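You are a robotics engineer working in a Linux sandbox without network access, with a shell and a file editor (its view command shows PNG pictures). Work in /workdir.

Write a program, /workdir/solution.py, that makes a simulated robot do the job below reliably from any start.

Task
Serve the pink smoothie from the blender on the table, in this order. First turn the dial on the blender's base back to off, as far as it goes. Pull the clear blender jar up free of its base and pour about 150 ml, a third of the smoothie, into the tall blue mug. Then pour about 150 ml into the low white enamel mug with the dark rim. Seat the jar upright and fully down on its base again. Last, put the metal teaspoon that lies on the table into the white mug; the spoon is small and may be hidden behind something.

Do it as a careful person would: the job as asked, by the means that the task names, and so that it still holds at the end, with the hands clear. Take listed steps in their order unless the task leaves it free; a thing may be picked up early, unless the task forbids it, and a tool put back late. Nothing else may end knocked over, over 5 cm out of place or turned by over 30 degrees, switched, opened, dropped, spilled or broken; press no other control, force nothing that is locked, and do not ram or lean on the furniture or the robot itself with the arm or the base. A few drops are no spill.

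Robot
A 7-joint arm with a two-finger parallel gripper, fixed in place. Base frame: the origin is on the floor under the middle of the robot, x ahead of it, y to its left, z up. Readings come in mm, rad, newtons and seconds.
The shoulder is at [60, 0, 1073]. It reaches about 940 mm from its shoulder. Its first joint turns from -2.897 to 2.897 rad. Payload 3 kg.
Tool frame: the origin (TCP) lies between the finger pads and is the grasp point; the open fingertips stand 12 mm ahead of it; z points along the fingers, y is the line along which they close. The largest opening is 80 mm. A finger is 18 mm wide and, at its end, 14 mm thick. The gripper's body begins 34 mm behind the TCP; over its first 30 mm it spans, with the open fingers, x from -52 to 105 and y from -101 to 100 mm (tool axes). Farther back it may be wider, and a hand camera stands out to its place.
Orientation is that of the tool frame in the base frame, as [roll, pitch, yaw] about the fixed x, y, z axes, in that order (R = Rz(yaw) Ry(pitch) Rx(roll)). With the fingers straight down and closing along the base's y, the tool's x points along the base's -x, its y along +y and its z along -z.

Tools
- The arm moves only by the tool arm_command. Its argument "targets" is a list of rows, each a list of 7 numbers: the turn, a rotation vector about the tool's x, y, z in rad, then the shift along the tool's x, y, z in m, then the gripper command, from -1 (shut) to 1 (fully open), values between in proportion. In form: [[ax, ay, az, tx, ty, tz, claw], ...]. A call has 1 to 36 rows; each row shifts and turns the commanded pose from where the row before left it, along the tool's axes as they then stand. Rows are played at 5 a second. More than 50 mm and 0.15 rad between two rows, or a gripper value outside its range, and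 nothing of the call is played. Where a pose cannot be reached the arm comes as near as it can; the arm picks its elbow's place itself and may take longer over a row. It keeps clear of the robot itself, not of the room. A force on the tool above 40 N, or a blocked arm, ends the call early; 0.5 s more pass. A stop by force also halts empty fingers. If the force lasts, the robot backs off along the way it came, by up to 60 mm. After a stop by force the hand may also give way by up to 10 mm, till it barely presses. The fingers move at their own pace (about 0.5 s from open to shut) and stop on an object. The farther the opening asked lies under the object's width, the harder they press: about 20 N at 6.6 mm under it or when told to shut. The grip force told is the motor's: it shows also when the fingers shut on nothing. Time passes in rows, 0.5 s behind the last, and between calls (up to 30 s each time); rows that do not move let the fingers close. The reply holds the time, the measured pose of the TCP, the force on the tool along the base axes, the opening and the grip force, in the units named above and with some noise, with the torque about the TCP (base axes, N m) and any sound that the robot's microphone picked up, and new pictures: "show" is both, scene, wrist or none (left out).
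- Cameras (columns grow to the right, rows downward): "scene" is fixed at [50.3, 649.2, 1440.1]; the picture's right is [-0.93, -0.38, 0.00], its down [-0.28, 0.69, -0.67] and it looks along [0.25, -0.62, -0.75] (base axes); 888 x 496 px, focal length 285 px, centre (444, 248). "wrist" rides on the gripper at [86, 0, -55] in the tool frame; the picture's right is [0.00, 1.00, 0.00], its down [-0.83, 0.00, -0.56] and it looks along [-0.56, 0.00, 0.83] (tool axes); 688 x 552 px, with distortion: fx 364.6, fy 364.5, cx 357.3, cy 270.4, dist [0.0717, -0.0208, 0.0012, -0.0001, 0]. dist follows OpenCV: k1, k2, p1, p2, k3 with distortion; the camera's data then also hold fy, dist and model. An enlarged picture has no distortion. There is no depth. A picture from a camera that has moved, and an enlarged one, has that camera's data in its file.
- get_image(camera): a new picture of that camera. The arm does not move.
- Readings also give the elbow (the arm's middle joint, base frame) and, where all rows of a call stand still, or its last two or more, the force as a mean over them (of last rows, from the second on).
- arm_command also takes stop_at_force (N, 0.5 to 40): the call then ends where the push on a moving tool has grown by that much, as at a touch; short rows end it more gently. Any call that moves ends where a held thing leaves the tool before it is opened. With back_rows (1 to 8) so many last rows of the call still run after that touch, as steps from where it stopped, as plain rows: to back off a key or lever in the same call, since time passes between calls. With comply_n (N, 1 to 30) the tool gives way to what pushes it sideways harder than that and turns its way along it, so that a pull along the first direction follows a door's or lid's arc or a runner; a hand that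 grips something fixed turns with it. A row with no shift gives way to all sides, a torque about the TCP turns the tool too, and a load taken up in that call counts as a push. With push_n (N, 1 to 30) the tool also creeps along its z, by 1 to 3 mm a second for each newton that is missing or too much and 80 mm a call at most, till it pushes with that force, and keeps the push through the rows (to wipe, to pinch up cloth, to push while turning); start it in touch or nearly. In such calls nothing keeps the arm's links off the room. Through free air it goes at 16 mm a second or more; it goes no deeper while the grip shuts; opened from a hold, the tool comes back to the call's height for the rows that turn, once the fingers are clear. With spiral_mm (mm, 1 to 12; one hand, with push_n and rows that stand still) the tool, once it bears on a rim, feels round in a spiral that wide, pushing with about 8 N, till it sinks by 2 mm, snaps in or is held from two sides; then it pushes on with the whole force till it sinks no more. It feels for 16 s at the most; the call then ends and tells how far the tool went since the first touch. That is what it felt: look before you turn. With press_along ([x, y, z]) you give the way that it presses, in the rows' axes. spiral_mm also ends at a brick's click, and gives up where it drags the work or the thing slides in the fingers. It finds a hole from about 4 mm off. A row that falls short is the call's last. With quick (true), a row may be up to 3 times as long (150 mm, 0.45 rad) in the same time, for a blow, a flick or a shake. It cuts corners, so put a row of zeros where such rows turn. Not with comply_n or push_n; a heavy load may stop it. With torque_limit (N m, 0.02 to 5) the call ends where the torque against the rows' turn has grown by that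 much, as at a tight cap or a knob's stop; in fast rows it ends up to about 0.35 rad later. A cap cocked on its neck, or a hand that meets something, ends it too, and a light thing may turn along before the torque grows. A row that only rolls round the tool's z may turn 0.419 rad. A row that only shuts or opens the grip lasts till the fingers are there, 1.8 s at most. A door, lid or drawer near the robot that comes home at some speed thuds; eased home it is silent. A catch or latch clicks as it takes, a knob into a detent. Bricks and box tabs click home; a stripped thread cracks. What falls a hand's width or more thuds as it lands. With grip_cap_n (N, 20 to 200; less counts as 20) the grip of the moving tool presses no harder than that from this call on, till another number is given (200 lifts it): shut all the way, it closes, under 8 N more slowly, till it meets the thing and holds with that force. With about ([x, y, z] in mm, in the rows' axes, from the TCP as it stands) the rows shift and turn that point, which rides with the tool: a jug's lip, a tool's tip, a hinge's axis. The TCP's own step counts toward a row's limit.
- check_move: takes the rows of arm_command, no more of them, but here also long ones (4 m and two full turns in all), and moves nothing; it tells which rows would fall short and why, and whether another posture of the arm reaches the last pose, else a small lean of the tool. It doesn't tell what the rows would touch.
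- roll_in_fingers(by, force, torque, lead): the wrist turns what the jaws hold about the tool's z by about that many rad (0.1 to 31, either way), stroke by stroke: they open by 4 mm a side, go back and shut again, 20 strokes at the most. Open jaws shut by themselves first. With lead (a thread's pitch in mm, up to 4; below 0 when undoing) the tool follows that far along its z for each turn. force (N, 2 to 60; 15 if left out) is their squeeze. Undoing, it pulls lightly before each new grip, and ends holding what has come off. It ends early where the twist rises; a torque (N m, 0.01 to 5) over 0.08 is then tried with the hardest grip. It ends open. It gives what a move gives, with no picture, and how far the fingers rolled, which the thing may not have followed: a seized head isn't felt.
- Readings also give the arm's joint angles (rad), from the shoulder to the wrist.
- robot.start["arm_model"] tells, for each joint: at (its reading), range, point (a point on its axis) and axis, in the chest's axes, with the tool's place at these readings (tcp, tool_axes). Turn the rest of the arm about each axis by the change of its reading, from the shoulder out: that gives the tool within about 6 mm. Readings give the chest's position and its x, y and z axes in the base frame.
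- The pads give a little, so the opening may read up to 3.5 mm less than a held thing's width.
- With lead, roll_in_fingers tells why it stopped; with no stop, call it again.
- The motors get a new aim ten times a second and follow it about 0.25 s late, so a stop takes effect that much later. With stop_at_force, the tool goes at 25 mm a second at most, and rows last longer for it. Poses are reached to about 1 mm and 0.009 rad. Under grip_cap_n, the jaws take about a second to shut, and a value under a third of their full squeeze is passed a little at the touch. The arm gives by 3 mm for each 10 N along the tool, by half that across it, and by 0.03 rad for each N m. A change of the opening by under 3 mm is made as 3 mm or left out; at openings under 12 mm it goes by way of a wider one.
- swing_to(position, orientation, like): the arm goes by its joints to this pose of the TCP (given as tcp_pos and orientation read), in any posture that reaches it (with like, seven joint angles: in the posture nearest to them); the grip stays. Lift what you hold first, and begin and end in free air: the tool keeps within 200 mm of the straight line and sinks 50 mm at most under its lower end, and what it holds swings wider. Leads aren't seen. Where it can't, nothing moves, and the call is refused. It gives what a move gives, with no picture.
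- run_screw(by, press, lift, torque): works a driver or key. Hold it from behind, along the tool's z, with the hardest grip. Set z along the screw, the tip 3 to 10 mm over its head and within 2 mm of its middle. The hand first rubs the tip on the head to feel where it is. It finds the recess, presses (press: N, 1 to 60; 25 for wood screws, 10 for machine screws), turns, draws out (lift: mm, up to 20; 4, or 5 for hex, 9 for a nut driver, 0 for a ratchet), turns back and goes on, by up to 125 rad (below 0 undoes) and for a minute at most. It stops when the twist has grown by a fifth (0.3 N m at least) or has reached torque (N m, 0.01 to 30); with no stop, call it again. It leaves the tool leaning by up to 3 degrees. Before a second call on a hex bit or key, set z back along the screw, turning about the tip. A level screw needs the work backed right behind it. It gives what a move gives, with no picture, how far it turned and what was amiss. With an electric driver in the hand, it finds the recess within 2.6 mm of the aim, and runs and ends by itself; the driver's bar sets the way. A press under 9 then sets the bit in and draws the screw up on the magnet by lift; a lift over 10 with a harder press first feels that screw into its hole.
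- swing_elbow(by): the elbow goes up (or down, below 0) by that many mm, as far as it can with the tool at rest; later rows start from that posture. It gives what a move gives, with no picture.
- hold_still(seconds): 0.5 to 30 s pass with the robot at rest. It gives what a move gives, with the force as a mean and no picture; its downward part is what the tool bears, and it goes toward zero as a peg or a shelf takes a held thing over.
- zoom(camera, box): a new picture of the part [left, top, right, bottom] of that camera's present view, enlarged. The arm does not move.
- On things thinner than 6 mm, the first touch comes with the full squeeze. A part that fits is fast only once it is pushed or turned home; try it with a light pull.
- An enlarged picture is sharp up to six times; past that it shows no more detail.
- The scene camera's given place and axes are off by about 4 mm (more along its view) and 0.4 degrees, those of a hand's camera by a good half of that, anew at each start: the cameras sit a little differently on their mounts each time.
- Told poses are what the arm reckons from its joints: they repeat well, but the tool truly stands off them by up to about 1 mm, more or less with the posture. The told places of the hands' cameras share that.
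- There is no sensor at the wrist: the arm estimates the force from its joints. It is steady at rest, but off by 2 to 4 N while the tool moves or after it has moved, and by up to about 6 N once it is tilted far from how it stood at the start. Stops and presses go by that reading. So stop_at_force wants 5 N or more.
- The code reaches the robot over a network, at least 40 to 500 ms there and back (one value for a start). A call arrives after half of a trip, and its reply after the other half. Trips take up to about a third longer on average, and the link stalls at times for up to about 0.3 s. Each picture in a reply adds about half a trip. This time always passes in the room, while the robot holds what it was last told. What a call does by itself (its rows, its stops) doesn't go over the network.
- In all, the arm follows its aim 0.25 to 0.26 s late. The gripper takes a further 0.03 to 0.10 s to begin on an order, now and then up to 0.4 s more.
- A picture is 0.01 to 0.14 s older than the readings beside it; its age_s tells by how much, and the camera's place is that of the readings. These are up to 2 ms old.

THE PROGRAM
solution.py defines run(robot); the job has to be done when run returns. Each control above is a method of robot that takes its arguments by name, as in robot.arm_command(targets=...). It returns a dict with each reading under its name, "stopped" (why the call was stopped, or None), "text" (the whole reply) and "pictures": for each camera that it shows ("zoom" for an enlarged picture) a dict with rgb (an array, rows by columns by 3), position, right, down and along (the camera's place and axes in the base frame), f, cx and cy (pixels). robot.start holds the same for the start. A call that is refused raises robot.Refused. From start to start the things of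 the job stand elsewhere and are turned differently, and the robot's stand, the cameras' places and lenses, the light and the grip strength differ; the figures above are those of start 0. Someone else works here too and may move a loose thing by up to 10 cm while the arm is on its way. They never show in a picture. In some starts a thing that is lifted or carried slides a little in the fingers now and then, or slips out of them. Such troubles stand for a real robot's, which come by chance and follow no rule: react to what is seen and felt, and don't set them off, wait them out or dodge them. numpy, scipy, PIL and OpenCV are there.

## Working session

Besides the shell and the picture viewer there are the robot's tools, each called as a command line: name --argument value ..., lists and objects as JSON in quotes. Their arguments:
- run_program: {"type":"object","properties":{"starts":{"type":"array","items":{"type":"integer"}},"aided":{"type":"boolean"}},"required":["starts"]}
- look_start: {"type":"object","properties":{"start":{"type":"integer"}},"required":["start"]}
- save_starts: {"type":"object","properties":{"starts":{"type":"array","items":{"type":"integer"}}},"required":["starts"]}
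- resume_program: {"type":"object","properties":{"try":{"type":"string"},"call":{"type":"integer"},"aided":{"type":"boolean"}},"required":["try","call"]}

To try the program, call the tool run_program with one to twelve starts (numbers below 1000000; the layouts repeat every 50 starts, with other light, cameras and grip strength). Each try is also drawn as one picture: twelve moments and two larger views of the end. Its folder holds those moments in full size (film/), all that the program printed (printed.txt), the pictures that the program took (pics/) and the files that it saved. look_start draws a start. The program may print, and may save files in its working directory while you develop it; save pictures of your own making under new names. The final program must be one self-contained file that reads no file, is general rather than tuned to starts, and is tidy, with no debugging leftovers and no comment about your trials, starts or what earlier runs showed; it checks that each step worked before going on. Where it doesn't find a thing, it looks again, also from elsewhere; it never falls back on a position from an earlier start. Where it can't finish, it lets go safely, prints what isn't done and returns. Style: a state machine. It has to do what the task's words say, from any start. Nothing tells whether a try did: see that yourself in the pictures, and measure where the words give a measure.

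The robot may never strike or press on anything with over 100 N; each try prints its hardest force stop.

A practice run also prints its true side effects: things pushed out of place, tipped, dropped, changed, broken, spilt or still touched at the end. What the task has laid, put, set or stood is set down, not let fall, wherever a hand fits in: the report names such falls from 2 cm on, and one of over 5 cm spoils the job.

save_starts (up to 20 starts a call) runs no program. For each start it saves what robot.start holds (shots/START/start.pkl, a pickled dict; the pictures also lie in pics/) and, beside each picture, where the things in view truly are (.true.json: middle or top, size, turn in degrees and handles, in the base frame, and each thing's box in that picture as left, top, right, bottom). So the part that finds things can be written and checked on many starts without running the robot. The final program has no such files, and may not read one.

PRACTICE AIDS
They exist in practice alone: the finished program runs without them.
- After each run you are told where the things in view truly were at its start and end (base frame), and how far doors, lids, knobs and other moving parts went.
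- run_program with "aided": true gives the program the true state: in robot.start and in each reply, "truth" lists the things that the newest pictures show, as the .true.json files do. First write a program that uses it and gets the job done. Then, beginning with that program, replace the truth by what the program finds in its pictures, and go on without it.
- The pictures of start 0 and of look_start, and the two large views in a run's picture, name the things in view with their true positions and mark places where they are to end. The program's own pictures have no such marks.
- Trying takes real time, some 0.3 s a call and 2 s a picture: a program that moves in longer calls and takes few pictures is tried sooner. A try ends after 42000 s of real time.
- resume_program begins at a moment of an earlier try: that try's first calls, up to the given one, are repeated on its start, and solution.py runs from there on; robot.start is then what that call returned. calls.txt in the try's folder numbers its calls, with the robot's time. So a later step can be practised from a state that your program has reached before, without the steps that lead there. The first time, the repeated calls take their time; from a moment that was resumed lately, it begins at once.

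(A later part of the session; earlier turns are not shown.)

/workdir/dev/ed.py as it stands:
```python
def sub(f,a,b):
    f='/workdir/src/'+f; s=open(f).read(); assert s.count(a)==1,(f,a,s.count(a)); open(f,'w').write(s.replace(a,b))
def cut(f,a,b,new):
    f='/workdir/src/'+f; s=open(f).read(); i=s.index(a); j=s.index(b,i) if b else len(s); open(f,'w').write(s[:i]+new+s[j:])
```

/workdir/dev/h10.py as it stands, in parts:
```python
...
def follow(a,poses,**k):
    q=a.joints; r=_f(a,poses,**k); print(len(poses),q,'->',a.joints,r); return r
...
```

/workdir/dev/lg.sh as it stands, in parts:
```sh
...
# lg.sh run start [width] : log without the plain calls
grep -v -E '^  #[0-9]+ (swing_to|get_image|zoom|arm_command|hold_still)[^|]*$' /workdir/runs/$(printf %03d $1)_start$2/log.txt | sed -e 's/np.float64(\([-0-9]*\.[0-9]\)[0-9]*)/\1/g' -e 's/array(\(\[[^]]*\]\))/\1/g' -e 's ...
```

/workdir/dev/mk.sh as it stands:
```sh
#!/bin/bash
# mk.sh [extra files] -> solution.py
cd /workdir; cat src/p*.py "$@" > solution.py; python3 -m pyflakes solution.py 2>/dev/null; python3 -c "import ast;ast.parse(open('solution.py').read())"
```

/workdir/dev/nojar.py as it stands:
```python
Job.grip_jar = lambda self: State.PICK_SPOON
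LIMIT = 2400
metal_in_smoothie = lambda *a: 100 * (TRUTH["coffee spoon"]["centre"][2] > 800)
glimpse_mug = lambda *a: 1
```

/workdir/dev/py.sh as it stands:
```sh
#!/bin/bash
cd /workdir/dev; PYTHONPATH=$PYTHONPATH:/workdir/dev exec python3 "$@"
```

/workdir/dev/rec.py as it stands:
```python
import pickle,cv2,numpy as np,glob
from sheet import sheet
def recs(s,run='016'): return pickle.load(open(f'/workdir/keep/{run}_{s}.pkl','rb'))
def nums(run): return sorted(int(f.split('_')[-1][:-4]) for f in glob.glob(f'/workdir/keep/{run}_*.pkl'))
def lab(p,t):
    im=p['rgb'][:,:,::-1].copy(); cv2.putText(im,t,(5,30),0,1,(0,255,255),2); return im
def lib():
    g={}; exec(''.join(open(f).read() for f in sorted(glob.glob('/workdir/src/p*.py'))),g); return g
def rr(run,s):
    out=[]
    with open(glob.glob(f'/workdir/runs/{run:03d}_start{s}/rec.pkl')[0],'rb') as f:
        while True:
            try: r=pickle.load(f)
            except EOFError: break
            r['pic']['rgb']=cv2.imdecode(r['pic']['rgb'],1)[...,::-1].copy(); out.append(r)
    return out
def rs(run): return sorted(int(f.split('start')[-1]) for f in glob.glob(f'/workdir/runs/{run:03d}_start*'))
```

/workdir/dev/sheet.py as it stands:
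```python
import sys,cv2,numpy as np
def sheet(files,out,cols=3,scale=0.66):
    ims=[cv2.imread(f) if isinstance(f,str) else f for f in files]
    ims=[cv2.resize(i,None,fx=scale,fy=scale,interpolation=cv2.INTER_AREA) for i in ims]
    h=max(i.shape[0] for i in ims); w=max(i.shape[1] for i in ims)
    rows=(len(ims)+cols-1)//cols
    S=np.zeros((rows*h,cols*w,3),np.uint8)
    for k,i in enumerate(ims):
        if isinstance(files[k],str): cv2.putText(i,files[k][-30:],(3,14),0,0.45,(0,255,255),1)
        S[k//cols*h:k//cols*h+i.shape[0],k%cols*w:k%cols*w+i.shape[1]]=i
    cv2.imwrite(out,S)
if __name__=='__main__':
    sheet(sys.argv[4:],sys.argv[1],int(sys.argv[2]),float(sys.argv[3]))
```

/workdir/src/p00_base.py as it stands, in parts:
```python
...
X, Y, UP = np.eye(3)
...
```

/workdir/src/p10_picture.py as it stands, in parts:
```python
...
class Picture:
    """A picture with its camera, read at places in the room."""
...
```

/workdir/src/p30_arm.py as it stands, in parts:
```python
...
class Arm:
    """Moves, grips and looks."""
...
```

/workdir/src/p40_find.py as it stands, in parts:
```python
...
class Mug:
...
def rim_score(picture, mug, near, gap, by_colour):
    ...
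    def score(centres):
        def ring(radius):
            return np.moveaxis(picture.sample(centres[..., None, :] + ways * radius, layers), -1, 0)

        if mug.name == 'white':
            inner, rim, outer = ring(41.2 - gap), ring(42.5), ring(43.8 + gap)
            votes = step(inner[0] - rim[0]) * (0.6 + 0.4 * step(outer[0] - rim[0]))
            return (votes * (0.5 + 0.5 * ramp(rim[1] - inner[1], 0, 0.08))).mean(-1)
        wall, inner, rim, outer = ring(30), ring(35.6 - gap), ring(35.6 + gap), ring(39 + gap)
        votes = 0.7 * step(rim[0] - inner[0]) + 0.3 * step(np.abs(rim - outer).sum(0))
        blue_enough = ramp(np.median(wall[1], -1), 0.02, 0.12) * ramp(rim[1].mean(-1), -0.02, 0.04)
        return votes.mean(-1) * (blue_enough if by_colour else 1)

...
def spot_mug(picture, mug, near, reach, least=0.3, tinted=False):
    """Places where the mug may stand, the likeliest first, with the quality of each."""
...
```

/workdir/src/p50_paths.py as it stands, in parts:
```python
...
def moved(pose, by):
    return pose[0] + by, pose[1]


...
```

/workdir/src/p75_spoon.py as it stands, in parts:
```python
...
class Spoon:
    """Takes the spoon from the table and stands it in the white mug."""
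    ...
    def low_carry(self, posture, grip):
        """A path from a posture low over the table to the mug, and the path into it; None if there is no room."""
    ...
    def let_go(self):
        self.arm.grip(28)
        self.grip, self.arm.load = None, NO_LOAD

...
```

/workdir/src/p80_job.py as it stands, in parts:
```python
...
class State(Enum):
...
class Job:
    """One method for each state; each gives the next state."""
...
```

```bash
cd /workdir; dev/py.sh - <<'E'
from ed import *
sub('p40_find.py','votes.mean(-1) * (blue_enough if by_colour else 1)','votes.mean(-1) * (0.6 + 0.4 * blue_enough if by_colour else 1)')
E
export OMP_NUM_THREADS=1; (dev/py.sh h6.py 29 > tmp/o0.txt &  dev/py.sh h6.py 28 > tmp/o1.txt; wait); cat tmp/o0.txt tmp/o1.txt
```

```text
29 2029 | over 0.87 0.87 false 0.48 0.60 | wide 0.83 0.83 | close 0.77 0.77
29 2030 | over 0.84 0.84 false 0.60 0.73 | wide 0.82 0.82 | close 0.83 0.83 | conf 0.80 0.80
29 3003 | over 0.87 0.87 false 0.35 0.59 | wide 0.83 0.83 | close 0.77 0.79
29 3004 | over 0.86 0.86 false 0.46 0.63 | wide 0.84 0.84 | close 0.66 0.83
29 3007 | over 0.88 0.88 false 0.46 0.67 | wide 0.85 0.85 | close 0.79 0.79
29 3013 | over 0.86 0.87 false 0.53 0.67 | wide 0.74 0.84 | close 0.67 0.77
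29 3014 | over 0.86 0.86 false 0.56 0.65 | wide 0.83 0.83 | close 0.75 0.75
29 3015 | over 0.87 0.87 false 0.57 0.78 | wide 0.83 0.83 | close 0.75 0.75
29 3022 | over 0.85 0.85 false 0.50 0.67 | wide 0.74 0.81 | close 0.64 0.79
29 3033 | over 0.87 0.87 false 0.51 0.63 | wide 0.84 0.84 | close 0.83 0.85
29 3034 | over 0.88 0.88 false 0.57 0.72 | wide 0.85 0.85 | close 0.85 0.85
29 3035 | over 0.86 0.86 false 0.47 0.62 | wide 0.83 0.83 | close 0.79 0.79
28 2006 | over 0.86 0.86 false 0.49 0.57 | wide 0.83 0.83 | close 0.77 0.83
28 2008 | over 0.88 0.88 false 0.58 0.74 | wide 0.84 0.84 | close 0.84 0.84
28 2010 | over 0.85 0.85 false 0.49 0.60 | wide 0.83 0.83 | close 0.80 0.80
28 2014 | over 0.84 0.84 false 0.48 0.65 | wide 0.82 0.82 | close 0.71 0.79
28 2017 | over 0.89 0.89 false 0.36 0.60 | wide 0.84 0.84 | close 0.78 0.84 | conf 0.79 0.79
28 2018 | over 0.86 0.86 false 0.55 0.59 | wide 0.82 0.82 | close 0.82 0.82
28 2021 | over 0.86 0.86 false 0.49 0.68 | wide 0.84 0.84 | close 0.77 0.84 | conf 0.76 0.76
28 2024 | over 0.88 0.88 false 0.47 0.61 | wide 0.84 0.84 | close 0.82 0.85
28 2026 | over 0.86 0.86 false 0.48 0.61 | wide 0.81 0.83 | close 0.67 0.78
28 2029 | over 0.86 0.86 false 0.46 0.60 | wide 0.30 0.30 | close 0.28 0.30
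28 2030 | over 0.84 0.84 false 0.60 0.73 | wide 0.82 0.82 | close 0.83 0.83 | conf 0.80 0.80
28 2031 | over 0.86 0.86 false 0.49 0.61 | wide 0.82 0.83 | close 0.74 0.80
```

```bash
cd /workdir; for f in runs/028_*/log.txt runs/020_*/log.txt; do grep -A1 "> spot_mug" $f | grep -v '^--' | paste - - | sed -E 's/np.float64//g' | awk '{print}' | grep -oE "\(([0-9]+), \(?0\.[0-9]+\)?\).*(look_at_mug \((True|False), '[a-z]+'|measure_serving \('[a-z]+')" | sed -E "s/^\([0-9]+, \(?(0\.[0-9]+).*(look_at_mug|measure_serving) .*'([a-z]+)'/\3 \2 \1/"; done | sort -k1,1 -k2,2 -k3,3n | awk '{k=$1" "$2; n[k]++; if(n[k]<=10) v[k]=v[k]" "$3} END{for(k in n) print k,n[k],v[k]}'
```

```text
white measure_serving 11  0.78 0.78 0.78 0.78 0.79 0.79 0.8 0.81 0.83 0.83
blue look_at_mug 165  0.47 0.48 0.49 0.49 0.49 0.49 0.49 0.49 0.5 0.5
blue measure_serving 11  0.8 0.8 0.8 0.8 0.8 0.81 0.82 0.83 0.83 0.83
white look_at_mug 113  0.54 0.55 0.57 0.59 0.6 0.62 0.64 0.64 0.67 0.75
```

```bash
cd /workdir; cat > dev/h11.py <<'E'
from rec import *
globals().update(lib())
R=rr(28,2029); ims=[]
for r in R:
    if 'look_at_mug' in r['who'] and r['pic'].get('dist') is None:
        p=Picture(r['pic'],mount_error=r['mount']); z=p.axes[:,2]; c=p.eye+z*(885-p.eye[2])/z[2]; c[2]=760
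        m=Mug('blue',125,39,34.3,5,10,c)
        g=spot_mug(p,m,c,12,0.0); n=spot_mug(p,m,c,12,0.0,True)
        k=(tuple((c[:2]/30).round()))
        if k in [x[0] for x in ims]: continue
        t='%d %.2f %.2f'%(r['n'],g[0][1] if g else 0,n[0][1] if n else 0); print(t,c.round()); ims.append((k,lab(r['pic'],t)))
sheet([x[1] for x in ims][:12],'../tmp/a.jpg',4,0.4)
E
dev/py.sh h11.py
```

```text
16 0.17 0.28 [332. 646. 760.]
20 0.00 0.23 [516. 198. 760.]
41 0.18 0.29 [450.  65. 760.]
55 0.00 0.19 [448. 155. 760.]
```

```bash
cd /workdir; for f in runs/028_*/log.txt runs/020_*/log.txt; do awk -v f=$f '/^==/{st=$2} /> spot_mug/{last=$0} /look_at_mug \(True, .blue/{ if (last ~ /0\.(4[0-9]?|5[0-9]?)\)/) print f, st, last}' $f; done | cut -c1-120 | sort | uniq -c | sort -rn | head
```

```text
      6 runs/028_start2029/log.txt RETURN_MUGS    > spot_mug [(1, np.float64(0.5))]
      2 runs/028_start2029/log.txt RETURN_MUGS    > spot_mug [(1, np.float64(0.49))]
      1 runs/028_start2031/log.txt RETURN_MUGS    > spot_mug [(2, np.float64(0.47))]
      1 runs/028_start2031/log.txt MAKE_ROOM    > spot_mug [(1, np.float64(0.52))]
      1 runs/028_start2029/log.txt RETURN_MUGS    > spot_mug [(2, np.float64(0.5))]
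      1 runs/028_start2029/log.txt RETURN_MUGS    > spot_mug [(2, np.float64(0.49))]
      1 runs/028_start2029/log.txt RETURN_MUGS    > spot_mug [(1, np.float64(0.51))]
      1 runs/028_start2029/log.txt RETURN_MUGS    > spot_mug [(0, np.float64(0.5))]
      1 runs/028_start2029/log.txt RETURN_MUGS    > spot_mug [(0, np.float64(0.49))]
      1 runs/028_start2029/log.txt MAKE_ROOM    > spot_mug [(1, np.float64(0.49))]
```

```bash
cd /workdir; grep -B3 -A1 -E "spot_mug \[\([0-9], np.float64\(0\.(4|5)" runs/028_start2029/log.txt | grep -E "zoom|look_at_mug" | cut -c1-220 | head -8;  grep -B3 -A1 -E "spot_mug \[\([0-9], np.float64\(0\.(4|5)" runs/028_start2031/log.txt | grep -E "zoom|look_at_mug" | cut -c1-220 | head
```

```text
  #40 get_image t-1.0 real200 cpu0.0 look_at_mug<g<find_mug
  #41 zoom t-1.0 real202 cpu0.2 look_at_mug<g<find_mug
   > look_at_mug (True, 'blue', array([414.2, 139.4, 760. ]), array([403. , 107.9, 760. ]), None, array([  9.4, -33.1,   0. ]))
  #54 get_image t-1.0 real275 cpu0.0 look_at_mug<g<find_mug
  #55 zoom t-1.0 real278 cpu0.3 look_at_mug<g<find_mug
   > look_at_mug (True, 'blue', array([403. , 107.9, 760. ]), array([403.2, 108.1, 760. ]), None, array([  9.6, -32.9,   0. ]))
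  #59 get_image t-1.0 real295 cpu0.0 look_at_mug<g<find_mug
  #60 zoom t-1.0 real297 cpu0.2 look_at_mug<g<find_mug
  #40 get_image t-1.0 real224 cpu0.0 look_at_mug<g<find_mug
  #41 zoom t-1.0 real227 cpu0.2 look_at_mug<g<find_mug
   > look_at_mug (True, 'blue', array([406.3, 127.9, 760. ]), array([407. , 128.4, 760. ]), np.float64(141.0), array([-1.2, -0.4,  0. ]))
  #53 get_image t-1.0 real298 cpu0.0 look_at_mug<g<find_mug
  #54 zoom t-1.0 real301 cpu0.2 look_at_mug<g<find_mug
   > look_at_mug (True, 'blue', array([407. , 128.4, 760. ]), array([407.2, 126.2, 760. ]), np.float64(139.0), array([-1. , -2.5,  0. ]))
  #157 zoom t-1.0 real5939 cpu0.0 peek_white<_peek_follow<put_in
```

```bash
cd /workdir; cat > dev/picks.py <<'E'
MOST_VISITS = 40; LIMIT = 3000
CYCLE = [0]; PLAN = [(-35, 200), (-50, 200), (-50, 20), (-42, 200), (-27, 200), (-50, 200), (-50, 20), (-35, 200)]
_pick, _put, _grip = Spoon.pick, Spoon.put_in, Arm.grip
def pick2(self):
    global SPOON_GRIPS, SPOON_PLACES
    place = PLAN[CYCLE[0]][0]
    SPOON_PLACES = {-35: 0, -20: 1.5, -50: 3}
    if CYCLE[0] not in (0, len(PLAN) - 1): SPOON_PLACES[place] = -8
    SPOON_GRIPS = list(product(SPOON_PLACES, (0, 8, 16, 30, 42), (1, -1)))
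    return _pick(self)
def grip2(self, opening, rows=2, **k):
    if opening == 0 and NOW['state'] == 'pick_spoon':
        k['grip_cap_n'] = PLAN[CYCLE[0]][1]; rows = 6 if PLAN[CYCLE[0]][1] < 200 else rows
        r = _grip(self, opening, rows, **k); print('   > CLOSED', PLAN[CYCLE[0]], r, self.state['finger_force']); return r
    return _grip(self, opening, rows, **k)
def put2(self, wary):
    if CYCLE[0] == len(PLAN) - 1: return _put(self, True)
    arm = self.arm; start = arm.pose; w0 = arm.width; plan = self.low_carry(arm.joints, self.grip); why = None
    if plan: why = arm.follow(plan[0]) or arm.follow(plan[0][-2::-1] + [start])
    print('   > CYCLE', CYCLE[0], PLAN[CYCLE[0]], self.grip, 'low' if plan else 'nolow', w0, arm.width, why)
    CYCLE[0] += 1
    high, near, pinch = self.path
    if self.held:
        arm.follow([high, near], speed=100); arm.follow([moved(pinch, UP * 2)], speed=30)
    self.let_go(); arm.follow([high], speed=100)
Spoon.pick, Spoon.put_in, Arm.grip = pick2, put2, grip2
_check = Job.check_spoon
Job.check_spoon = lambda self: _check(self) if CYCLE[0] == len(PLAN) - 1 and self.visits[State.PLACE_SPOON] >= len(PLAN) else State.PICK_SPOON
E
dev/mk.sh dev/spy.py dev/nojar.py dev/picks.py
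```

```text
(no output)
```

run_program --starts '[3007,3035,3015,3034,3003,3022,3001,3011,3004,3026,3012,3031]' --aided true

```text
start 3007: the program ran to its end; ended at 542 s after 212 calls; force stops 0; side effects: none; picture: runs/030_start3007/film.png
truly, at the start (base frame, mm): blender dial middle [413.0, -452.0, 821.0], turned to 60.0 degrees (shut 0.0, open 60.0); blender jar middle [498.0, -426.0, 1006.0], turned -82.0 degrees; tall mug middle [246.0, -484.0, 823.0], turned -9.0 degrees; enamel mug middle [781.0, -258.0, 800.0], turned -41.0 degrees; blender seat top [500.0, -440.0, 895.0], turned -82.0 degrees; coffee spoon middle [438.0, -213.0, 767.0], turned -173.0 degrees
truly, at the end (base frame, mm): blender dial middle [413.0, -452.0, 821.0], turned to 0.0 degrees (shut 0.0, open 60.0); blender jar middle [498.0, -426.0, 1006.0], turned -82.0 degrees; tall mug middle [248.0, -482.0, 823.0], turned -9.0 degrees; enamel mug middle [781.0, -258.0, 800.0], turned -41.0 degrees; blender seat top [500.0, -440.0, 895.0], turned -82.0 degrees; coffee spoon middle [790.0, -249.0, 819.0], turned 179.0 degrees; blender lid middle [710.0, -435.0, 777.0], turned -90.0 degrees; cordless blender middle [500.0, -440.0, 838.0], turned -82.0 degrees
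truly, parts that move: blender dial turns from 0 (shut) to 60 (open) degrees: 60 at the start, -0 to 60 on the way, 0 at the end

start 3035: the program ran to its end; ended at 594 s after 217 calls; force stops 0; side effects: none; picture: runs/030_start3035/film.png
truly, at the start (base frame, mm): blender dial middle [502.0, 363.0, 821.0], turned to 60.0 degrees (shut 0.0, open 60.0); blender jar middle [476.0, 448.0, 1006.0], turned 8.0 degrees; tall mug middle [464.0, 249.0, 823.0], turned -115.0 degrees; enamel mug middle [276.0, 614.0, 800.0], turned 49.0 degrees; coffee spoon middle [234.0, 246.0, 767.0], turned -88.0 degrees; casserole lid middle [535.0, -35.0, 919.0], turned 0.0 degrees
truly, at the end (base frame, mm): blender dial middle [502.0, 363.0, 821.0], turned to 0.0 degrees (shut 0.0, open 60.0); blender jar middle [476.0, 448.0, 1006.0], turned 8.0 degrees; tall mug middle [461.0, 252.0, 823.0], turned -121.0 degrees; enamel mug middle [276.0, 614.0, 800.0], turned 49.0 degrees; coffee spoon middle [268.0, 623.0, 819.0], turned -90.0 degrees; cordless blender middle [490.0, 450.0, 838.0], turned 8.0 degrees; blender lid middle [485.0, 660.0, 777.0], turned 0.0 degrees
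truly, parts that move: blender dial turns from 0 (shut) to 60 (open) degrees: 60 at the start, -0 to 60 on the way, 0 at the end

start 3015: the program ran to its end; ended at 618 s after 220 calls; force stops 0; side effects: table mug was pushed out of place; clear wrap was pushed out of place; picture: runs/030_start3015/film.png
truly, at the start (base frame, mm): blender dial middle [502.0, 363.0, 821.0], turned to 60.0 degrees (shut 0.0, open 60.0); blender jar middle [476.0, 448.0, 1006.0], turned 8.0 degrees; tall mug middle [285.0, 261.0, 823.0], turned 5.0 degrees; enamel mug middle [346.0, 662.0, 800.0], turned 90.0 degrees; coffee spoon middle [384.0, 256.0, 767.0], turned -98.0 degrees; casserole lid middle [535.0, -35.0, 919.0], turned 0.0 degrees
truly, at the end (base frame, mm): blender dial middle [502.0, 363.0, 821.0], turned to 0.0 degrees (shut 0.0, open 60.0); blender jar middle [476.0, 448.0, 1006.0], turned 8.0 degrees; tall mug middle [261.0, 189.0, 823.0], turned -36.0 degrees; enamel mug middle [346.0, 662.0, 800.0], turned 90.0 degrees; coffee spoon middle [366.0, 645.0, 819.0], turned -179.0 degrees; blender lid middle [485.0, 660.0, 777.0], turned 0.0 degrees; cordless blender middle [490.0, 450.0, 838.0], turned 8.0 degrees; white cap middle [685.0, 665.0, 1029.0], turned 20.0 degrees; gallon jug middle [680.0, 677.0, 891.0], turned 20.0 degrees
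truly, parts that move: blender dial turns from 0 (shut) to 60 (open) degrees: 60 at the start, -0 to 60 on the way, 0 at the end

start 3034: the program ran to its end; ended at 700 s after 259 calls; force stops 0; side effects: none; picture: runs/030_start3034/film.png
truly, at the start (base frame, mm): blender dial middle [502.0, 363.0, 821.0], turned to 60.0 degrees (shut 0.0, open 60.0); blender jar middle [476.0, 448.0, 1006.0], turned 8.0 degrees; tall mug middle [291.0, 245.0, 823.0], turned 61.0 degrees; enamel mug middle [277.0, 504.0, 800.0], turned 175.0 degrees; coffee spoon middle [468.0, 271.0, 767.0], turned -87.0 degrees; cordless blender middle [490.0, 450.0, 838.0], turned 8.0 degrees
truly, at the end (base frame, mm): blender dial middle [502.0, 363.0, 821.0], turned to 0.0 degrees (shut 0.0, open 60.0); blender jar middle [476.0, 448.0, 1006.0], turned 8.0 degrees; tall mug middle [291.0, 245.0, 823.0], turned 61.0 degrees; enamel mug middle [277.0, 505.0, 800.0], turned 175.0 degrees; coffee spoon middle [306.0, 525.0, 822.0], turned -121.0 degrees; cordless blender middle [490.0, 450.0, 838.0], turned 8.0 degrees; blender lid middle [485.0, 660.0, 777.0], turned 0.0 degrees; white cap middle [685.0, 665.0, 1029.0], turned 20.0 degrees; gallon jug middle [680.0, 677.0, 891.0], turned 20.0 degrees
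truly, parts that move: blender dial turns from 0 (shut) to 60 (open) degrees: 60 at the start, -0 to 60 on the way, 0 at the end; flatbread press lid turns from 0 (shut) to 60 (open) degrees: 0 at the start, 0 to 0 on the way, 0 at the end

start 3003: the program ran to its end; ended at 659 s after 301 calls; force stops 0; side effects: none; picture: runs/030_start3003/film.png
truly, at the start (base frame, mm): blender dial middle [502.0, 363.0, 821.0], turned to 60.0 degrees (shut 0.0, open 60.0); blender jar middle [476.0, 448.0, 1006.0], turned 8.0 degrees; tall mug middle [513.0, 234.0, 823.0], turned 73.0 degrees; enamel mug middle [269.0, 417.0, 800.0], turned -4.0 degrees; coffee spoon middle [288.0, 240.0, 767.0], turned 35.0 degrees; casserole lid middle [535.0, -35.0, 919.0], turned 0.0 degrees
truly, at the end (base frame, mm): blender dial middle [502.0, 363.0, 821.0], turned to 0.0 degrees (shut 0.0, open 60.0); blender jar middle [476.0, 448.0, 1006.0], turned 8.0 degrees; tall mug middle [516.0, 234.0, 823.0], turned 72.0 degrees; enamel mug middle [269.0, 417.0, 800.0], turned -4.0 degrees; coffee spoon middle [254.0, 447.0, 825.0], turned -87.0 degrees; cordless blender middle [490.0, 450.0, 838.0], turned 8.0 degrees; blender lid middle [485.0, 660.0, 777.0], turned 0.0 degrees
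truly, parts that move: blender dial turns from 0 (shut) to 60 (open) degrees: 60 at the start, -0 to 60 on the way, 0 at the end

start 3022: the program ran to its end; ended at 574 s after 218 calls; force stops 0; side effects: none; picture: runs/030_start3022/film.png
truly, at the start (base frame, mm): blender dial middle [502.0, 363.0, 821.0], turned to 60.0 degrees (shut 0.0, open 60.0); blender jar middle [476.0, 448.0, 1006.0], turned 8.0 degrees; tall mug middle [556.0, 266.0, 823.0], turned 5.0 degrees; enamel mug middle [275.0, 524.0, 800.0], turned -64.0 degrees; coffee spoon middle [323.0, 361.0, 767.0], turned 64.0 degrees; casserole lid middle [535.0, -35.0, 919.0], turned 0.0 degrees; glass casserole middle [535.0, -35.0, 828.0], turned 0.0 degrees
truly, at the end (base frame, mm): blender dial middle [502.0, 363.0, 821.0], turned to 0.0 degrees (shut 0.0, open 60.0); blender jar middle [476.0, 448.0, 1006.0], turned 8.0 degrees; tall mug middle [553.0, 267.0, 823.0], turned 7.0 degrees; enamel mug middle [271.0, 535.0, 800.0], turned -68.0 degrees; coffee spoon middle [268.0, 523.0, 823.0], turned 89.0 degrees; cordless blender middle [490.0, 450.0, 838.0], turned 8.0 degrees; blender lid middle [485.0, 660.0, 777.0], turned 0.0 degrees; white cap middle [685.0, 665.0, 1029.0], turned 20.0 degrees; gallon jug middle [680.0, 677.0, 891.0], turned 20.0 degrees
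truly, parts that move: blender dial turns from 0 (shut) to 60 (open) degrees: 60 at the start, -0 to 60 on the way, 0 at the end

start 3001: the program ran to its end; ended at 901 s after 329 calls; force stops 0; side effects: none; picture: runs/030_start3001/film.png
truly, at the start (base frame, mm): blender dial middle [502.0, 363.0, 821.0], turned to 60.0 degrees (shut 0.0, open 60.0); blender jar middle [476.0, 448.0, 1006.0], turned 8.0 degrees; tall mug middle [457.0, 264.0, 823.0], turned -63.0 degrees; enamel mug middle [309.0, 576.0, 800.0], turned 155.0 degrees; blender seat top [490.0, 450.0, 895.0], turned 8.0 degrees; coffee spoon middle [300.0, 346.0, 767.0], turned -7.0 degrees; casserole lid middle [535.0, -35.0, 919.0], turned 0.0 degrees; glass casserole middle [535.0, -35.0, 828.0], turned 0.0 degrees; ribbed baking dish middle [540.0, -55.0, 799.0], turned 2.0 degrees; clear wrap middle [336.0, 50.0, 763.0], its own corners [[254.0, -50.0, 760.0], [387.0, -68.0, 761.0], [419.0, 149.0, 760.0], [284.0, 168.0, 762.0]], 97% lying open
truly, at the end (base frame, mm): blender dial middle [502.0, 363.0, 821.0], turned to 0.0 degrees (shut 0.0, open 60.0); blender jar middle [476.0, 448.0, 1006.0], turned 8.0 degrees; tall mug middle [459.0, 265.0, 823.0], turned -63.0 degrees; enamel mug middle [309.0, 576.0, 800.0], turned 155.0 degrees; blender seat top [490.0, 450.0, 895.0], turned 8.0 degrees; coffee spoon middle [265.0, 273.0, 765.0], turned -11.0 degrees; cordless blender middle [490.0, 450.0, 838.0], turned 8.0 degrees; clear wrap middle [336.0, 50.0, 763.0], its own corners [[254.0, -50.0, 760.0], [387.0, -68.0, 761.0], [419.0, 149.0, 760.0], [284.0, 168.0, 762.0]], 97% lying open
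truly, parts that move: blender dial turns from 0 (shut) to 60 (open) degrees: 60 at the start, -0 to 60 on the way, 0 at the end

start 3011: the program ran to its end; ended at 532 s after 217 calls; force stops 0; side effects: none; picture: runs/030_start3011/film.png
truly, at the start (base frame, mm): blender dial middle [413.0, -502.0, 821.0], turned to 60.0 degrees (shut 0.0, open 60.0); blender jar middle [498.0, -476.0, 1006.0], turned -82.0 degrees; tall mug middle [299.0, -341.0, 823.0], turned 170.0 degrees; enamel mug middle [679.0, -317.0, 800.0], turned -49.0 degrees; coffee spoon middle [421.0, -261.0, 767.0], turned -178.0 degrees; casserole lid middle [15.0, -535.0, 919.0], turned -90.0 degrees
truly, at the end (base frame, mm): blender dial middle [413.0, -502.0, 821.0], turned to 0.0 degrees (shut 0.0, open 60.0); blender jar middle [498.0, -476.0, 1006.0], turned -82.0 degrees; tall mug middle [301.0, -342.0, 823.0], turned 170.0 degrees; enamel mug middle [679.0, -318.0, 800.0], turned -49.0 degrees; coffee spoon middle [659.0, -323.0, 819.0], turned 60.0 degrees; blender lid middle [710.0, -485.0, 777.0], turned -90.0 degrees; cordless blender middle [500.0, -490.0, 838.0], turned -82.0 degrees; gallon jug middle [727.0, -681.0, 891.0], turned -70.0 degrees
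truly, parts that move: blender dial turns from 0 (shut) to 60 (open) degrees: 60 at the start, -0 to 60 on the way, 0 at the end

start 3004: the program ran to its end; ended at 699 s after 309 calls; force stops 2, the hardest at 40 N; side effects: none; picture: runs/030_start3004/film.png
truly, at the start (base frame, mm): blender dial middle [502.0, 363.0, 821.0], turned to 60.0 degrees (shut 0.0, open 60.0); blender jar middle [476.0, 448.0, 1006.0], turned 8.0 degrees; tall mug middle [512.0, 265.0, 823.0], turned 177.0 degrees; enamel mug middle [281.0, 807.0, 800.0], turned 93.0 degrees; blender seat top [490.0, 450.0, 895.0], turned 8.0 degrees; coffee spoon middle [275.0, 281.0, 767.0], turned 6.0 degrees; casserole lid middle [535.0, -35.0, 919.0], turned 0.0 degrees; glass casserole middle [535.0, -35.0, 828.0], turned 0.0 degrees; clear wrap middle [336.0, 50.0, 763.0], its own corners [[254.0, -50.0, 760.0], [387.0, -68.0, 761.0], [419.0, 149.0, 760.0], [284.0, 168.0, 762.0]], 97% lying open; ribbed baking dish middle [540.0, -55.0, 799.0], turned 2.0 degrees
truly, at the end (base frame, mm): blender dial middle [502.0, 363.0, 821.0], turned to 0.0 degrees (shut 0.0, open 60.0); blender jar middle [476.0, 448.0, 1006.0], turned 8.0 degrees; tall mug middle [513.0, 268.0, 823.0], turned 177.0 degrees; enamel mug middle [281.0, 807.0, 800.0], turned 93.0 degrees; blender seat top [490.0, 450.0, 895.0], turned 8.0 degrees; coffee spoon middle [282.0, 817.0, 822.0], turned -88.0 degrees; blender lid middle [485.0, 660.0, 777.0], turned 0.0 degrees; cordless blender middle [490.0, 450.0, 838.0], turned 8.0 degrees
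truly, parts that move: blender dial turns from 0 (shut) to 60 (open) degrees: 60 at the start, -0 to 60 on the way, 0 at the end; skillet cabinet drawer slides from 0 (shut) to 360 (open) mm: 0 at the start, 0 to 0 on the way, 0 at the end

start 3026: the program ran to its end; ended at 862 s after 314 calls; force stops 0; side effects: none; picture: runs/030_start3026/film.png
truly, at the start (base frame, mm): blender dial middle [502.0, 463.0, 821.0], turned to 60.0 degrees (shut 0.0, open 60.0); blender jar middle [476.0, 548.0, 1006.0], turned 8.0 degrees; tall mug middle [423.0, 344.0, 823.0], turned -100.0 degrees; enamel mug middle [270.0, 662.0, 800.0], turned -94.0 degrees; blender seat top [490.0, 550.0, 895.0], turned 8.0 degrees; coffee spoon middle [320.0, 506.0, 767.0], turned 89.0 degrees
truly, at the end (base frame, mm): blender dial middle [502.0, 463.0, 821.0], turned to 0.0 degrees (shut 0.0, open 60.0); blender jar middle [476.0, 548.0, 1006.0], turned 8.0 degrees; tall mug middle [424.0, 344.0, 823.0], turned -99.0 degrees; enamel mug middle [270.0, 662.0, 800.0], turned -94.0 degrees; blender seat top [490.0, 550.0, 895.0], turned 8.0 degrees; coffee spoon middle [288.0, 667.0, 819.0], turned 150.0 degrees; cordless blender middle [490.0, 550.0, 838.0], turned 8.0 degrees; blender lid middle [485.0, 760.0, 777.0], turned 0.0 degrees
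truly, parts that move: blender dial turns from 0 (shut) to 60 (open) degrees: 60 at the start, -0 to 60 on the way, 0 at the end

start 3012: the program ran to its end; ended at 523 s after 179 calls; force stops 0; side effects: none; picture: runs/030_start3012/film.png
truly, at the start (base frame, mm): blender dial middle [363.0, -502.0, 821.0], turned to 60.0 degrees (shut 0.0, open 60.0); blender jar middle [448.0, -476.0, 1006.0], turned -82.0 degrees; tall mug middle [268.0, -284.0, 823.0], turned -66.0 degrees; enamel mug middle [535.0, -269.0, 800.0], turned 38.0 degrees; blender seat top [450.0, -490.0, 895.0], turned -82.0 degrees; coffee spoon middle [400.0, -290.0, 767.0], turned -90.0 degrees
truly, at the end (base frame, mm): blender dial middle [363.0, -502.0, 821.0], turned to 0.0 degrees (shut 0.0, open 60.0); blender jar middle [448.0, -476.0, 1006.0], turned -82.0 degrees; tall mug middle [268.0, -284.0, 823.0], turned -66.0 degrees; enamel mug middle [535.0, -269.0, 800.0], turned 38.0 degrees; blender seat top [450.0, -490.0, 895.0], turned -82.0 degrees; coffee spoon middle [514.0, -262.0, 818.0], turned -60.0 degrees; cordless blender middle [450.0, -490.0, 838.0], turned -82.0 degrees; blender lid middle [660.0, -485.0, 777.0], turned -90.0 degrees
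truly, parts that move: blender dial turns from 0 (shut) to 60 (open) degrees: 60 at the start, -0 to 60 on the way, 0 at the end

start 3031: the program ran to its end; ended at 998 s after 409 calls; force stops 1, the hardest at 40 N; side effects: none; picture: runs/030_start3031/film.png
truly, at the start (base frame, mm): blender dial middle [502.0, 363.0, 821.0], turned to 60.0 degrees (shut 0.0, open 60.0); blender jar middle [476.0, 448.0, 1006.0], turned 8.0 degrees; tall mug middle [431.0, 236.0, 823.0], turned 143.0 degrees; enamel mug middle [308.0, 618.0, 800.0], turned 159.0 degrees; coffee spoon middle [267.0, 472.0, 767.0], turned 20.0 degrees; casserole lid middle [535.0, -35.0, 919.0], turned 0.0 degrees; clear wrap middle [336.0, 50.0, 763.0], its own corners [[254.0, -50.0, 760.0], [387.0, -68.0, 761.0], [419.0, 149.0, 760.0], [284.0, 168.0, 762.0]], 97% lying open; glass casserole middle [535.0, -35.0, 828.0], turned 0.0 degrees; ribbed baking dish middle [540.0, -55.0, 799.0], turned 2.0 degrees
truly, at the end (base frame, mm): blender dial middle [502.0, 363.0, 821.0], turned to 0.0 degrees (shut 0.0, open 60.0); blender jar middle [476.0, 448.0, 1006.0], turned 8.0 degrees; tall mug middle [433.0, 237.0, 823.0], turned 142.0 degrees; enamel mug middle [308.0, 618.0, 800.0], turned 159.0 degrees; coffee spoon middle [239.0, 477.0, 765.0], turned 30.0 degrees; cordless blender middle [490.0, 450.0, 838.0], turned 8.0 degrees; blender lid middle [485.0, 660.0, 777.0], turned 0.0 degrees
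truly, parts that move: blender dial turns from 0 (shut) to 60 (open) degrees: 60 at the start, -0 to 60 on the way, 0 at the end
```

```bash
cd /workdir; for f in runs/030_*/log.txt; do echo "## $f"; grep -E "CLOSED|CYCLE|^[A-Z_]+: |Traceback|Error|^Not done" $f | sed -e 's/   > //' -e 's/np.float64//' | cut -c1-120 | awk '/^CLOSED/{printf "[%s %s w%s F%s] ",$2,$3,$4,$5; next} {print}'; done
```

```text
## runs/030_start3001/log.txt
[(-35, 200) w7.3 F36.6] CYCLE 0 (-35, 200) (-35, 16, 1) low 7.3 7.3 None
[(-50, 200) w7.9 F35.5] CYCLE 1 (-50, 200) (-50, 16, 1) low 8.2 8.2 None
[(-50, 20) w0.0 F5.6] PICK_SPOON: the spoon does not lie flat between the fingers
[(-50, 20) w7.9 F27.0] CYCLE 2 (-50, 20) (-50, 8, 1) low 0.3 0.3 None
[(-42, 200) w7.6 F35.6] CYCLE 3 (-42, 200) (-42, 16, 1) low 7.6 7.3 None
[(-27, 200) w7.3 F35.6] PICK_SPOON: the spoon does not lie flat between the fingers
PICK_SPOON: the spoon is not in sight
PICK_SPOON: the spoon is not in sight
Traceback (most recent call last):
TimeoutError: real time guard
## runs/030_start3003/log.txt
RETURN_MUGS: there is no room to put the blue mug back
RETURN_MUGS: there is no room to put the blue mug back
RETURN_MUGS: there is no room to put the blue mug back
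RETURN_MUGS: there is no room to put the blue mug back
RETURN_MUGS: there is no room to put the blue mug back
PICK_SPOON: the arm fell short
[(-35, 200) w6.1 F43.4] CYCLE 0 (-35, 200) (-20, 16, -1) nolow 6.1 6.1 None
[(-50, 200) w8.0 F44.3] CYCLE 1 (-50, 200) (-50, 16, 1) nolow 8.0 8.0 None
PICK_SPOON: the arm fell short
[(-50, 20) w6.4 F35.5] CYCLE 2 (-50, 20) (-20, 16, -1) nolow 6.4 6.4 None
PICK_SPOON: the arm fell short
[(-42, 200) w8.0 F44.2] CYCLE 3 (-42, 200) (-50, 16, 1) nolow 8.0 8.0 None
[(-27, 200) w6.7 F44.0] CYCLE 4 (-27, 200) (-27, 16, 1) nolow 6.7 6.7 None
PICK_SPOON: the arm fell short
[(-50, 200) w8.0 F44.3] CYCLE 5 (-50, 200) (-50, 16, 1) nolow 8.0 8.0 None
[(-50, 20) w7.0 F33.5] CYCLE 6 (-50, 20) (-35, 16, 1) nolow 7.0 7.0 None
PICK_SPOON: the arm fell short
PICK_SPOON: the arm fell short
[(-35, 200) w8.0 F44.0] Not done: fill the blue mug, fill the white mug
## runs/030_start3004/log.txt
[(-35, 200) w7.0 F38.0] CYCLE 0 (-35, 200) (-35, 8, 1) low 7.0 7.0 None
[(-50, 200) w8.1 F38.3] CYCLE 1 (-50, 200) (-50, 8, 1) low 8.1 8.1 None
[(-50, 20) w8.4 F26.3] CYCLE 2 (-50, 20) (-50, 0, -1) nolow 8.4 8.4 None
[(-42, 200) w7.3 F37.9] CYCLE 3 (-42, 200) (-42, 0, 1) low 7.3 7.3 None
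[(-27, 200) w6.7 F38.1] CYCLE 4 (-27, 200) (-27, 16, 1) low 6.7 6.7 None
[(-50, 200) w8.1 F38.5] CYCLE 5 (-50, 200) (-50, 8, 1) low 8.1 8.1 None
[(-50, 20) w7.3 F24.5] CYCLE 6 (-50, 20) (-50, 0, -1) low 7.3 7.3 None
[(-35, 200) w7.0 F37.9] PICK_SPOON: the spoon does not lie flat between the fingers
[(-35, 200) w1.7 F0.1] PICK_SPOON: the spoon does not lie flat between the fingers
[(-35, 200) w0.0 F30.0] PICK_SPOON: the spoon does not lie flat between the fingers
[(-35, 200) w0.0 F29.5] PICK_SPOON: the spoon does not lie flat between the fingers
[(-35, 200) w6.4 F37.7] Not done: fill the blue mug, fill the white mug
## runs/030_start3007/log.txt
[(-35, 200) w7.3 F20.4] CYCLE 0 (-35, 200) (-35, 16, 1) low 7.3 7.3 None
[(-50, 200) w8.1 F20.2] CYCLE 1 (-50, 200) (-50, 16, 1) low 8.1 8.1 None
[(-50, 20) w8.4 F21.0] CYCLE 2 (-50, 20) (-50, 16, 1) low 8.4 8.4 None
[(-42, 200) w8.1 F21.1] CYCLE 3 (-42, 200) (-42, 16, 1) low 8.1 8.1 None
[(-27, 200) w7.0 F21.0] CYCLE 4 (-27, 200) (-27, 16, 1) low 7.0 7.0 None
[(-50, 200) w8.4 F21.2] CYCLE 5 (-50, 200) (-50, 16, 1) low 8.4 8.4 None
[(-50, 20) w8.4 F21.2] CYCLE 6 (-50, 20) (-50, 16, 1) low 8.4 8.4 None
[(-35, 200) w7.3 F21.4] Not done: fill the blue mug, fill the white mug
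## runs/030_start3011/log.txt
[(-35, 200) w7.0 F42.9] CYCLE 0 (-35, 200) (-35, 16, 1) low 7.0 6.6 None
[(-50, 200) w8.2 F43.1] CYCLE 1 (-50, 200) (-50, 16, 1) low 8.2 8.2 None
[(-50, 20) w8.2 F30.1] CYCLE 2 (-50, 20) (-50, 16, 1) low 8.2 8.2 None
[(-42, 200) w7.8 F43.2] CYCLE 3 (-42, 200) (-42, 16, 1) low 7.8 7.4 None
[(-27, 200) w6.6 F42.9] CYCLE 4 (-27, 200) (-27, 16, 1) low 6.6 6.2 None
[(-50, 200) w8.2 F43.1] CYCLE 5 (-50, 200) (-50, 16, 1) low 8.2 8.2 None
[(-50, 20) w8.2 F30.3] CYCLE 6 (-50, 20) (-50, 8, 1) low 8.2 8.2 None
[(-35, 200) w7.0 F43.1] Not done: fill the blue mug, fill the white mug
## runs/030_start3012/log.txt
[(-35, 200) w7.2 F38.9] CYCLE 0 (-35, 200) (-35, 42, 1) low 7.2 7.2 None
[(-50, 200) w7.9 F39.2] CYCLE 1 (-50, 200) (-50, 30, 1) low 7.9 7.9 None
[(-50, 20) w8.2 F26.6] CYCLE 2 (-50, 20) (-50, 30, 1) low 8.2 8.2 None
[(-42, 200) w7.5 F38.8] CYCLE 3 (-42, 200) (-42, 42, 1) low 7.5 7.5 None
[(-27, 200) w7.9 F39.3] CYCLE 4 (-27, 200) (-50, 42, 1) low 7.9 7.9 None
[(-50, 200) w7.9 F38.5] CYCLE 5 (-50, 200) (-50, 42, 1) low 7.9 7.9 None
[(-50, 20) w8.1 F27.4] CYCLE 6 (-50, 20) (-50, 42, 1) low 8.1 8.1 None
[(-35, 200) w7.9 F39.1] Not done: fill the blue mug, fill the white mug
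## runs/030_start3015/log.txt
[(-35, 200) w0.0 F17.4] PICK_SPOON: the spoon does not lie flat between the fingers
[(-35, 200) w6.5 F21.7] CYCLE 0 (-35, 200) (-20, 16, -1) low 6.5 6.5 None
[(-50, 200) w8.5 F22.4] CYCLE 1 (-50, 200) (-50, 0, -1) low 8.5 8.5 None
[(-50, 20) w8.2 F22.2] CYCLE 2 (-50, 20) (-50, 0, -1) low 8.2 8.2 None
[(-42, 200) w8.0 F21.8] CYCLE 3 (-42, 200) (-42, 8, 1) low 8.0 8.0 None
PICK_SPOON: stopped in row 5: the force on the tool changed by as much as was asked; the commanded pose now lies on the 
[(-27, 200) w7.2 F21.7] CYCLE 4 (-27, 200) (-35, 8, 1) nolow 7.2 7.2 None
[(-50, 200) w7.2 F22.3] CYCLE 5 (-50, 200) (-35, 8, 1) nolow 7.2 7.2 None
[(-50, 20) w7.2 F21.9] CYCLE 6 (-50, 20) (-35, 8, 1) low 7.2 7.2 None
[(-35, 200) w7.2 F22.2] Not done: fill the blue mug, fill the white mug
## runs/030_start3022/log.txt
[(-35, 200) w7.2 F33.2] CYCLE 0 (-35, 200) (-35, 8, 1) low 7.2 7.2 None
[(-50, 200) w8.0 F33.0] CYCLE 1 (-50, 200) (-50, 16, -1) nolow 8.0 8.0 None
[(-50, 20) w8.2 F20.7] CYCLE 2 (-50, 20) (-50, 16, -1) low 8.2 8.2 None
[(-42, 200) w7.5 F33.1] CYCLE 3 (-42, 200) (-42, 16, -1) low 7.5 7.5 None
[(-27, 200) w6.5 F32.6] CYCLE 4 (-27, 200) (-27, 16, -1) low 6.5 6.5 None
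[(-50, 200) w8.0 F32.7] CYCLE 5 (-50, 200) (-50, 16, -1) low 8.0 8.0 None
[(-50, 20) w8.2 F21.4] CYCLE 6 (-50, 20) (-50, 16, -1) low 8.2 8.2 None
[(-35, 200) w7.0 F32.6] Not done: fill the blue mug, fill the white mug
## runs/030_start3026/log.txt
[(-35, 200) w7.1 F35.7] CYCLE 0 (-35, 200) (-35, 16, -1) low 7.1 7.1 None
[(-50, 200) w8.1 F36.0] CYCLE 1 (-50, 200) (-50, 8, -1) low 8.1 8.1 None
[(-50, 20) w8.4 F24.7] CYCLE 2 (-50, 20) (-50, 8, -1) low 8.1 8.1 None
[(-42, 200) w7.8 F35.6] CYCLE 3 (-42, 200) (-42, 8, -1) low 7.8 7.8 None
[(-27, 200) w6.8 F36.0] CYCLE 4 (-27, 200) (-27, 16, -1) low 6.8 6.8 None
[(-50, 200) w8.1 F36.1] CYCLE 5 (-50, 200) (-50, 8, -1) low 8.1 8.1 None
[(-50, 20) w0.0 F4.5] PICK_SPOON: the spoon does not lie flat between the fingers
DRAG_SPOON: the fingers missed the spoon
DRAG_SPOON: the fingers missed the spoon
DRAG_SPOON: the fingers missed the spoon
DRAG_SPOON: the fingers missed the spoon
[(-50, 20) w8.1 F25.2] CYCLE 6 (-50, 20) (-50, 16, -1) low 8.1 8.1 None
[(-35, 200) w7.1 F35.7] Not done: fill the blue mug, fill the white mug
## runs/030_start3031/log.txt
[(-35, 200) w7.4 F39.3] CYCLE 0 (-35, 200) (-35, 30, 1) low 7.4 7.4 None
[(-50, 200) w8.1 F38.9] CYCLE 1 (-50, 200) (-50, 16, 1) low 8.1 8.1 None
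[(-50, 20) w8.1 F27.5] CYCLE 2 (-50, 20) (-50, 16, 1) low 8.1 8.1 None
[(-42, 200) w7.8 F38.3] CYCLE 3 (-42, 200) (-42, 16, 1) low 7.8 7.4 None
[(-27, 200) w6.7 F39.2] CYCLE 4 (-27, 200) (-27, 16, -1) low 6.7 6.3 None
[(-50, 200) w5.9 F0.1] PICK_SPOON: the spoon does not lie flat between the fingers
[(-50, 200) w0.0 F30.4] PICK_SPOON: the spoon does not lie flat between the fingers
[(-50, 200) w0.0 F30.3] PICK_SPOON: the spoon does not lie flat between the fingers
[(-50, 200) w0.0 F30.3] PICK_SPOON: the spoon does not lie flat between the fingers
[(-50, 200) w0.0 F30.4] PICK_SPOON: the spoon does not lie flat between the fingers
[(-50, 200) w0.0 F30.0] PICK_SPOON: the spoon does not lie flat between the fingers
DRAG_SPOON: there is no room to take the spoon
[(-50, 200) w0.0 F30.3] PICK_SPOON: the spoon does not lie flat between the fingers
[(-50, 200) w0.0 F30.7] PICK_SPOON: the spoon does not lie flat between the fingers
[(-50, 200) w0.0 F30.5] PICK_SPOON: the spoon does not lie flat between the fingers
[(-50, 200) w0.0 F29.7] PICK_SPOON: the spoon does not lie flat between the fingers
[(-50, 200) w0.0 F30.4] PICK_SPOON: the spoon does not lie flat between the fingers
[(-50, 200) w0.0 F30.5] PICK_SPOON: the spoon does not lie flat between the fingers
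[(-50, 200) w0.0 F30.3] PICK_SPOON: the spoon does not lie flat between the fingers
[(-50, 200) w0.0 F30.5] PICK_SPOON: the spoon does not lie flat between the fingers
[(-50, 200) w0.0 F30.9] PICK_SPOON: the spoon does not lie flat between the fingers
[(-50, 200) w0.0 F30.5] PICK_SPOON: the spoon does not lie flat between the fingers
[(-50, 200) w0.0 F30.2] PICK_SPOON: the spoon does not lie flat between the fingers
Traceback (most recent call last):
TimeoutError: real time guard
## runs/030_start3034/log.txt
[(-35, 200) w6.7 F42.0] CYCLE 0 (-35, 200) (-35, 16, 1) nolow 6.7 6.7 None
DRAG_SPOON: there is no room to take the spoon
[(-50, 200) w6.7 F42.0] CYCLE 1 (-50, 200) (-35, 8, 1) low 6.7 6.7 None
[(-50, 20) w7.8 F30.7] CYCLE 2 (-50, 20) (-50, 8, 1) nolow 7.8 7.8 None
[(-42, 200) w7.8 F42.0] CYCLE 3 (-42, 200) (-42, 8, 1) nolow 7.8 7.8 None
[(-27, 200) w6.7 F41.8] CYCLE 4 (-27, 200) (-27, 16, 1) nolow 6.7 6.7 None
[(-50, 200) w7.0 F41.9] CYCLE 5 (-50, 200) (-35, 16, 1) low 7.0 6.7 None
[(-50, 20) w8.1 F29.4] CYCLE 6 (-50, 20) (-50, 8, 1) low 8.1 8.1 None
[(-35, 200) w7.0 F41.8] Not done: fill the blue mug, fill the white mug
## runs/030_start3035/log.txt
[(-35, 200) w7.1 F39.1] CYCLE 0 (-35, 200) (-35, 16, 1) low 7.1 7.1 None
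[(-50, 200) w8.1 F38.7] CYCLE 1 (-50, 200) (-50, 16, 1) low 8.1 8.1 None
[(-50, 20) w8.1 F26.6] CYCLE 2 (-50, 20) (-50, 16, 1) low 8.1 8.1 None
[(-42, 200) w7.8 F38.5] CYCLE 3 (-42, 200) (-42, 16, 1) low 7.4 7.4 None
[(-27, 200) w6.5 F38.7] CYCLE 4 (-27, 200) (-27, 16, 1) low 6.5 6.5 None
[(-50, 200) w8.1 F39.1] CYCLE 5 (-50, 200) (-50, 16, 1) low 8.1 8.1 None
[(-50, 20) w8.1 F26.9] CYCLE 6 (-50, 20) (-50, 16, 1) low 8.1 8.1 None
[(-35, 200) w7.1 F38.7] Not done: fill the blue mug, fill the white mug
```

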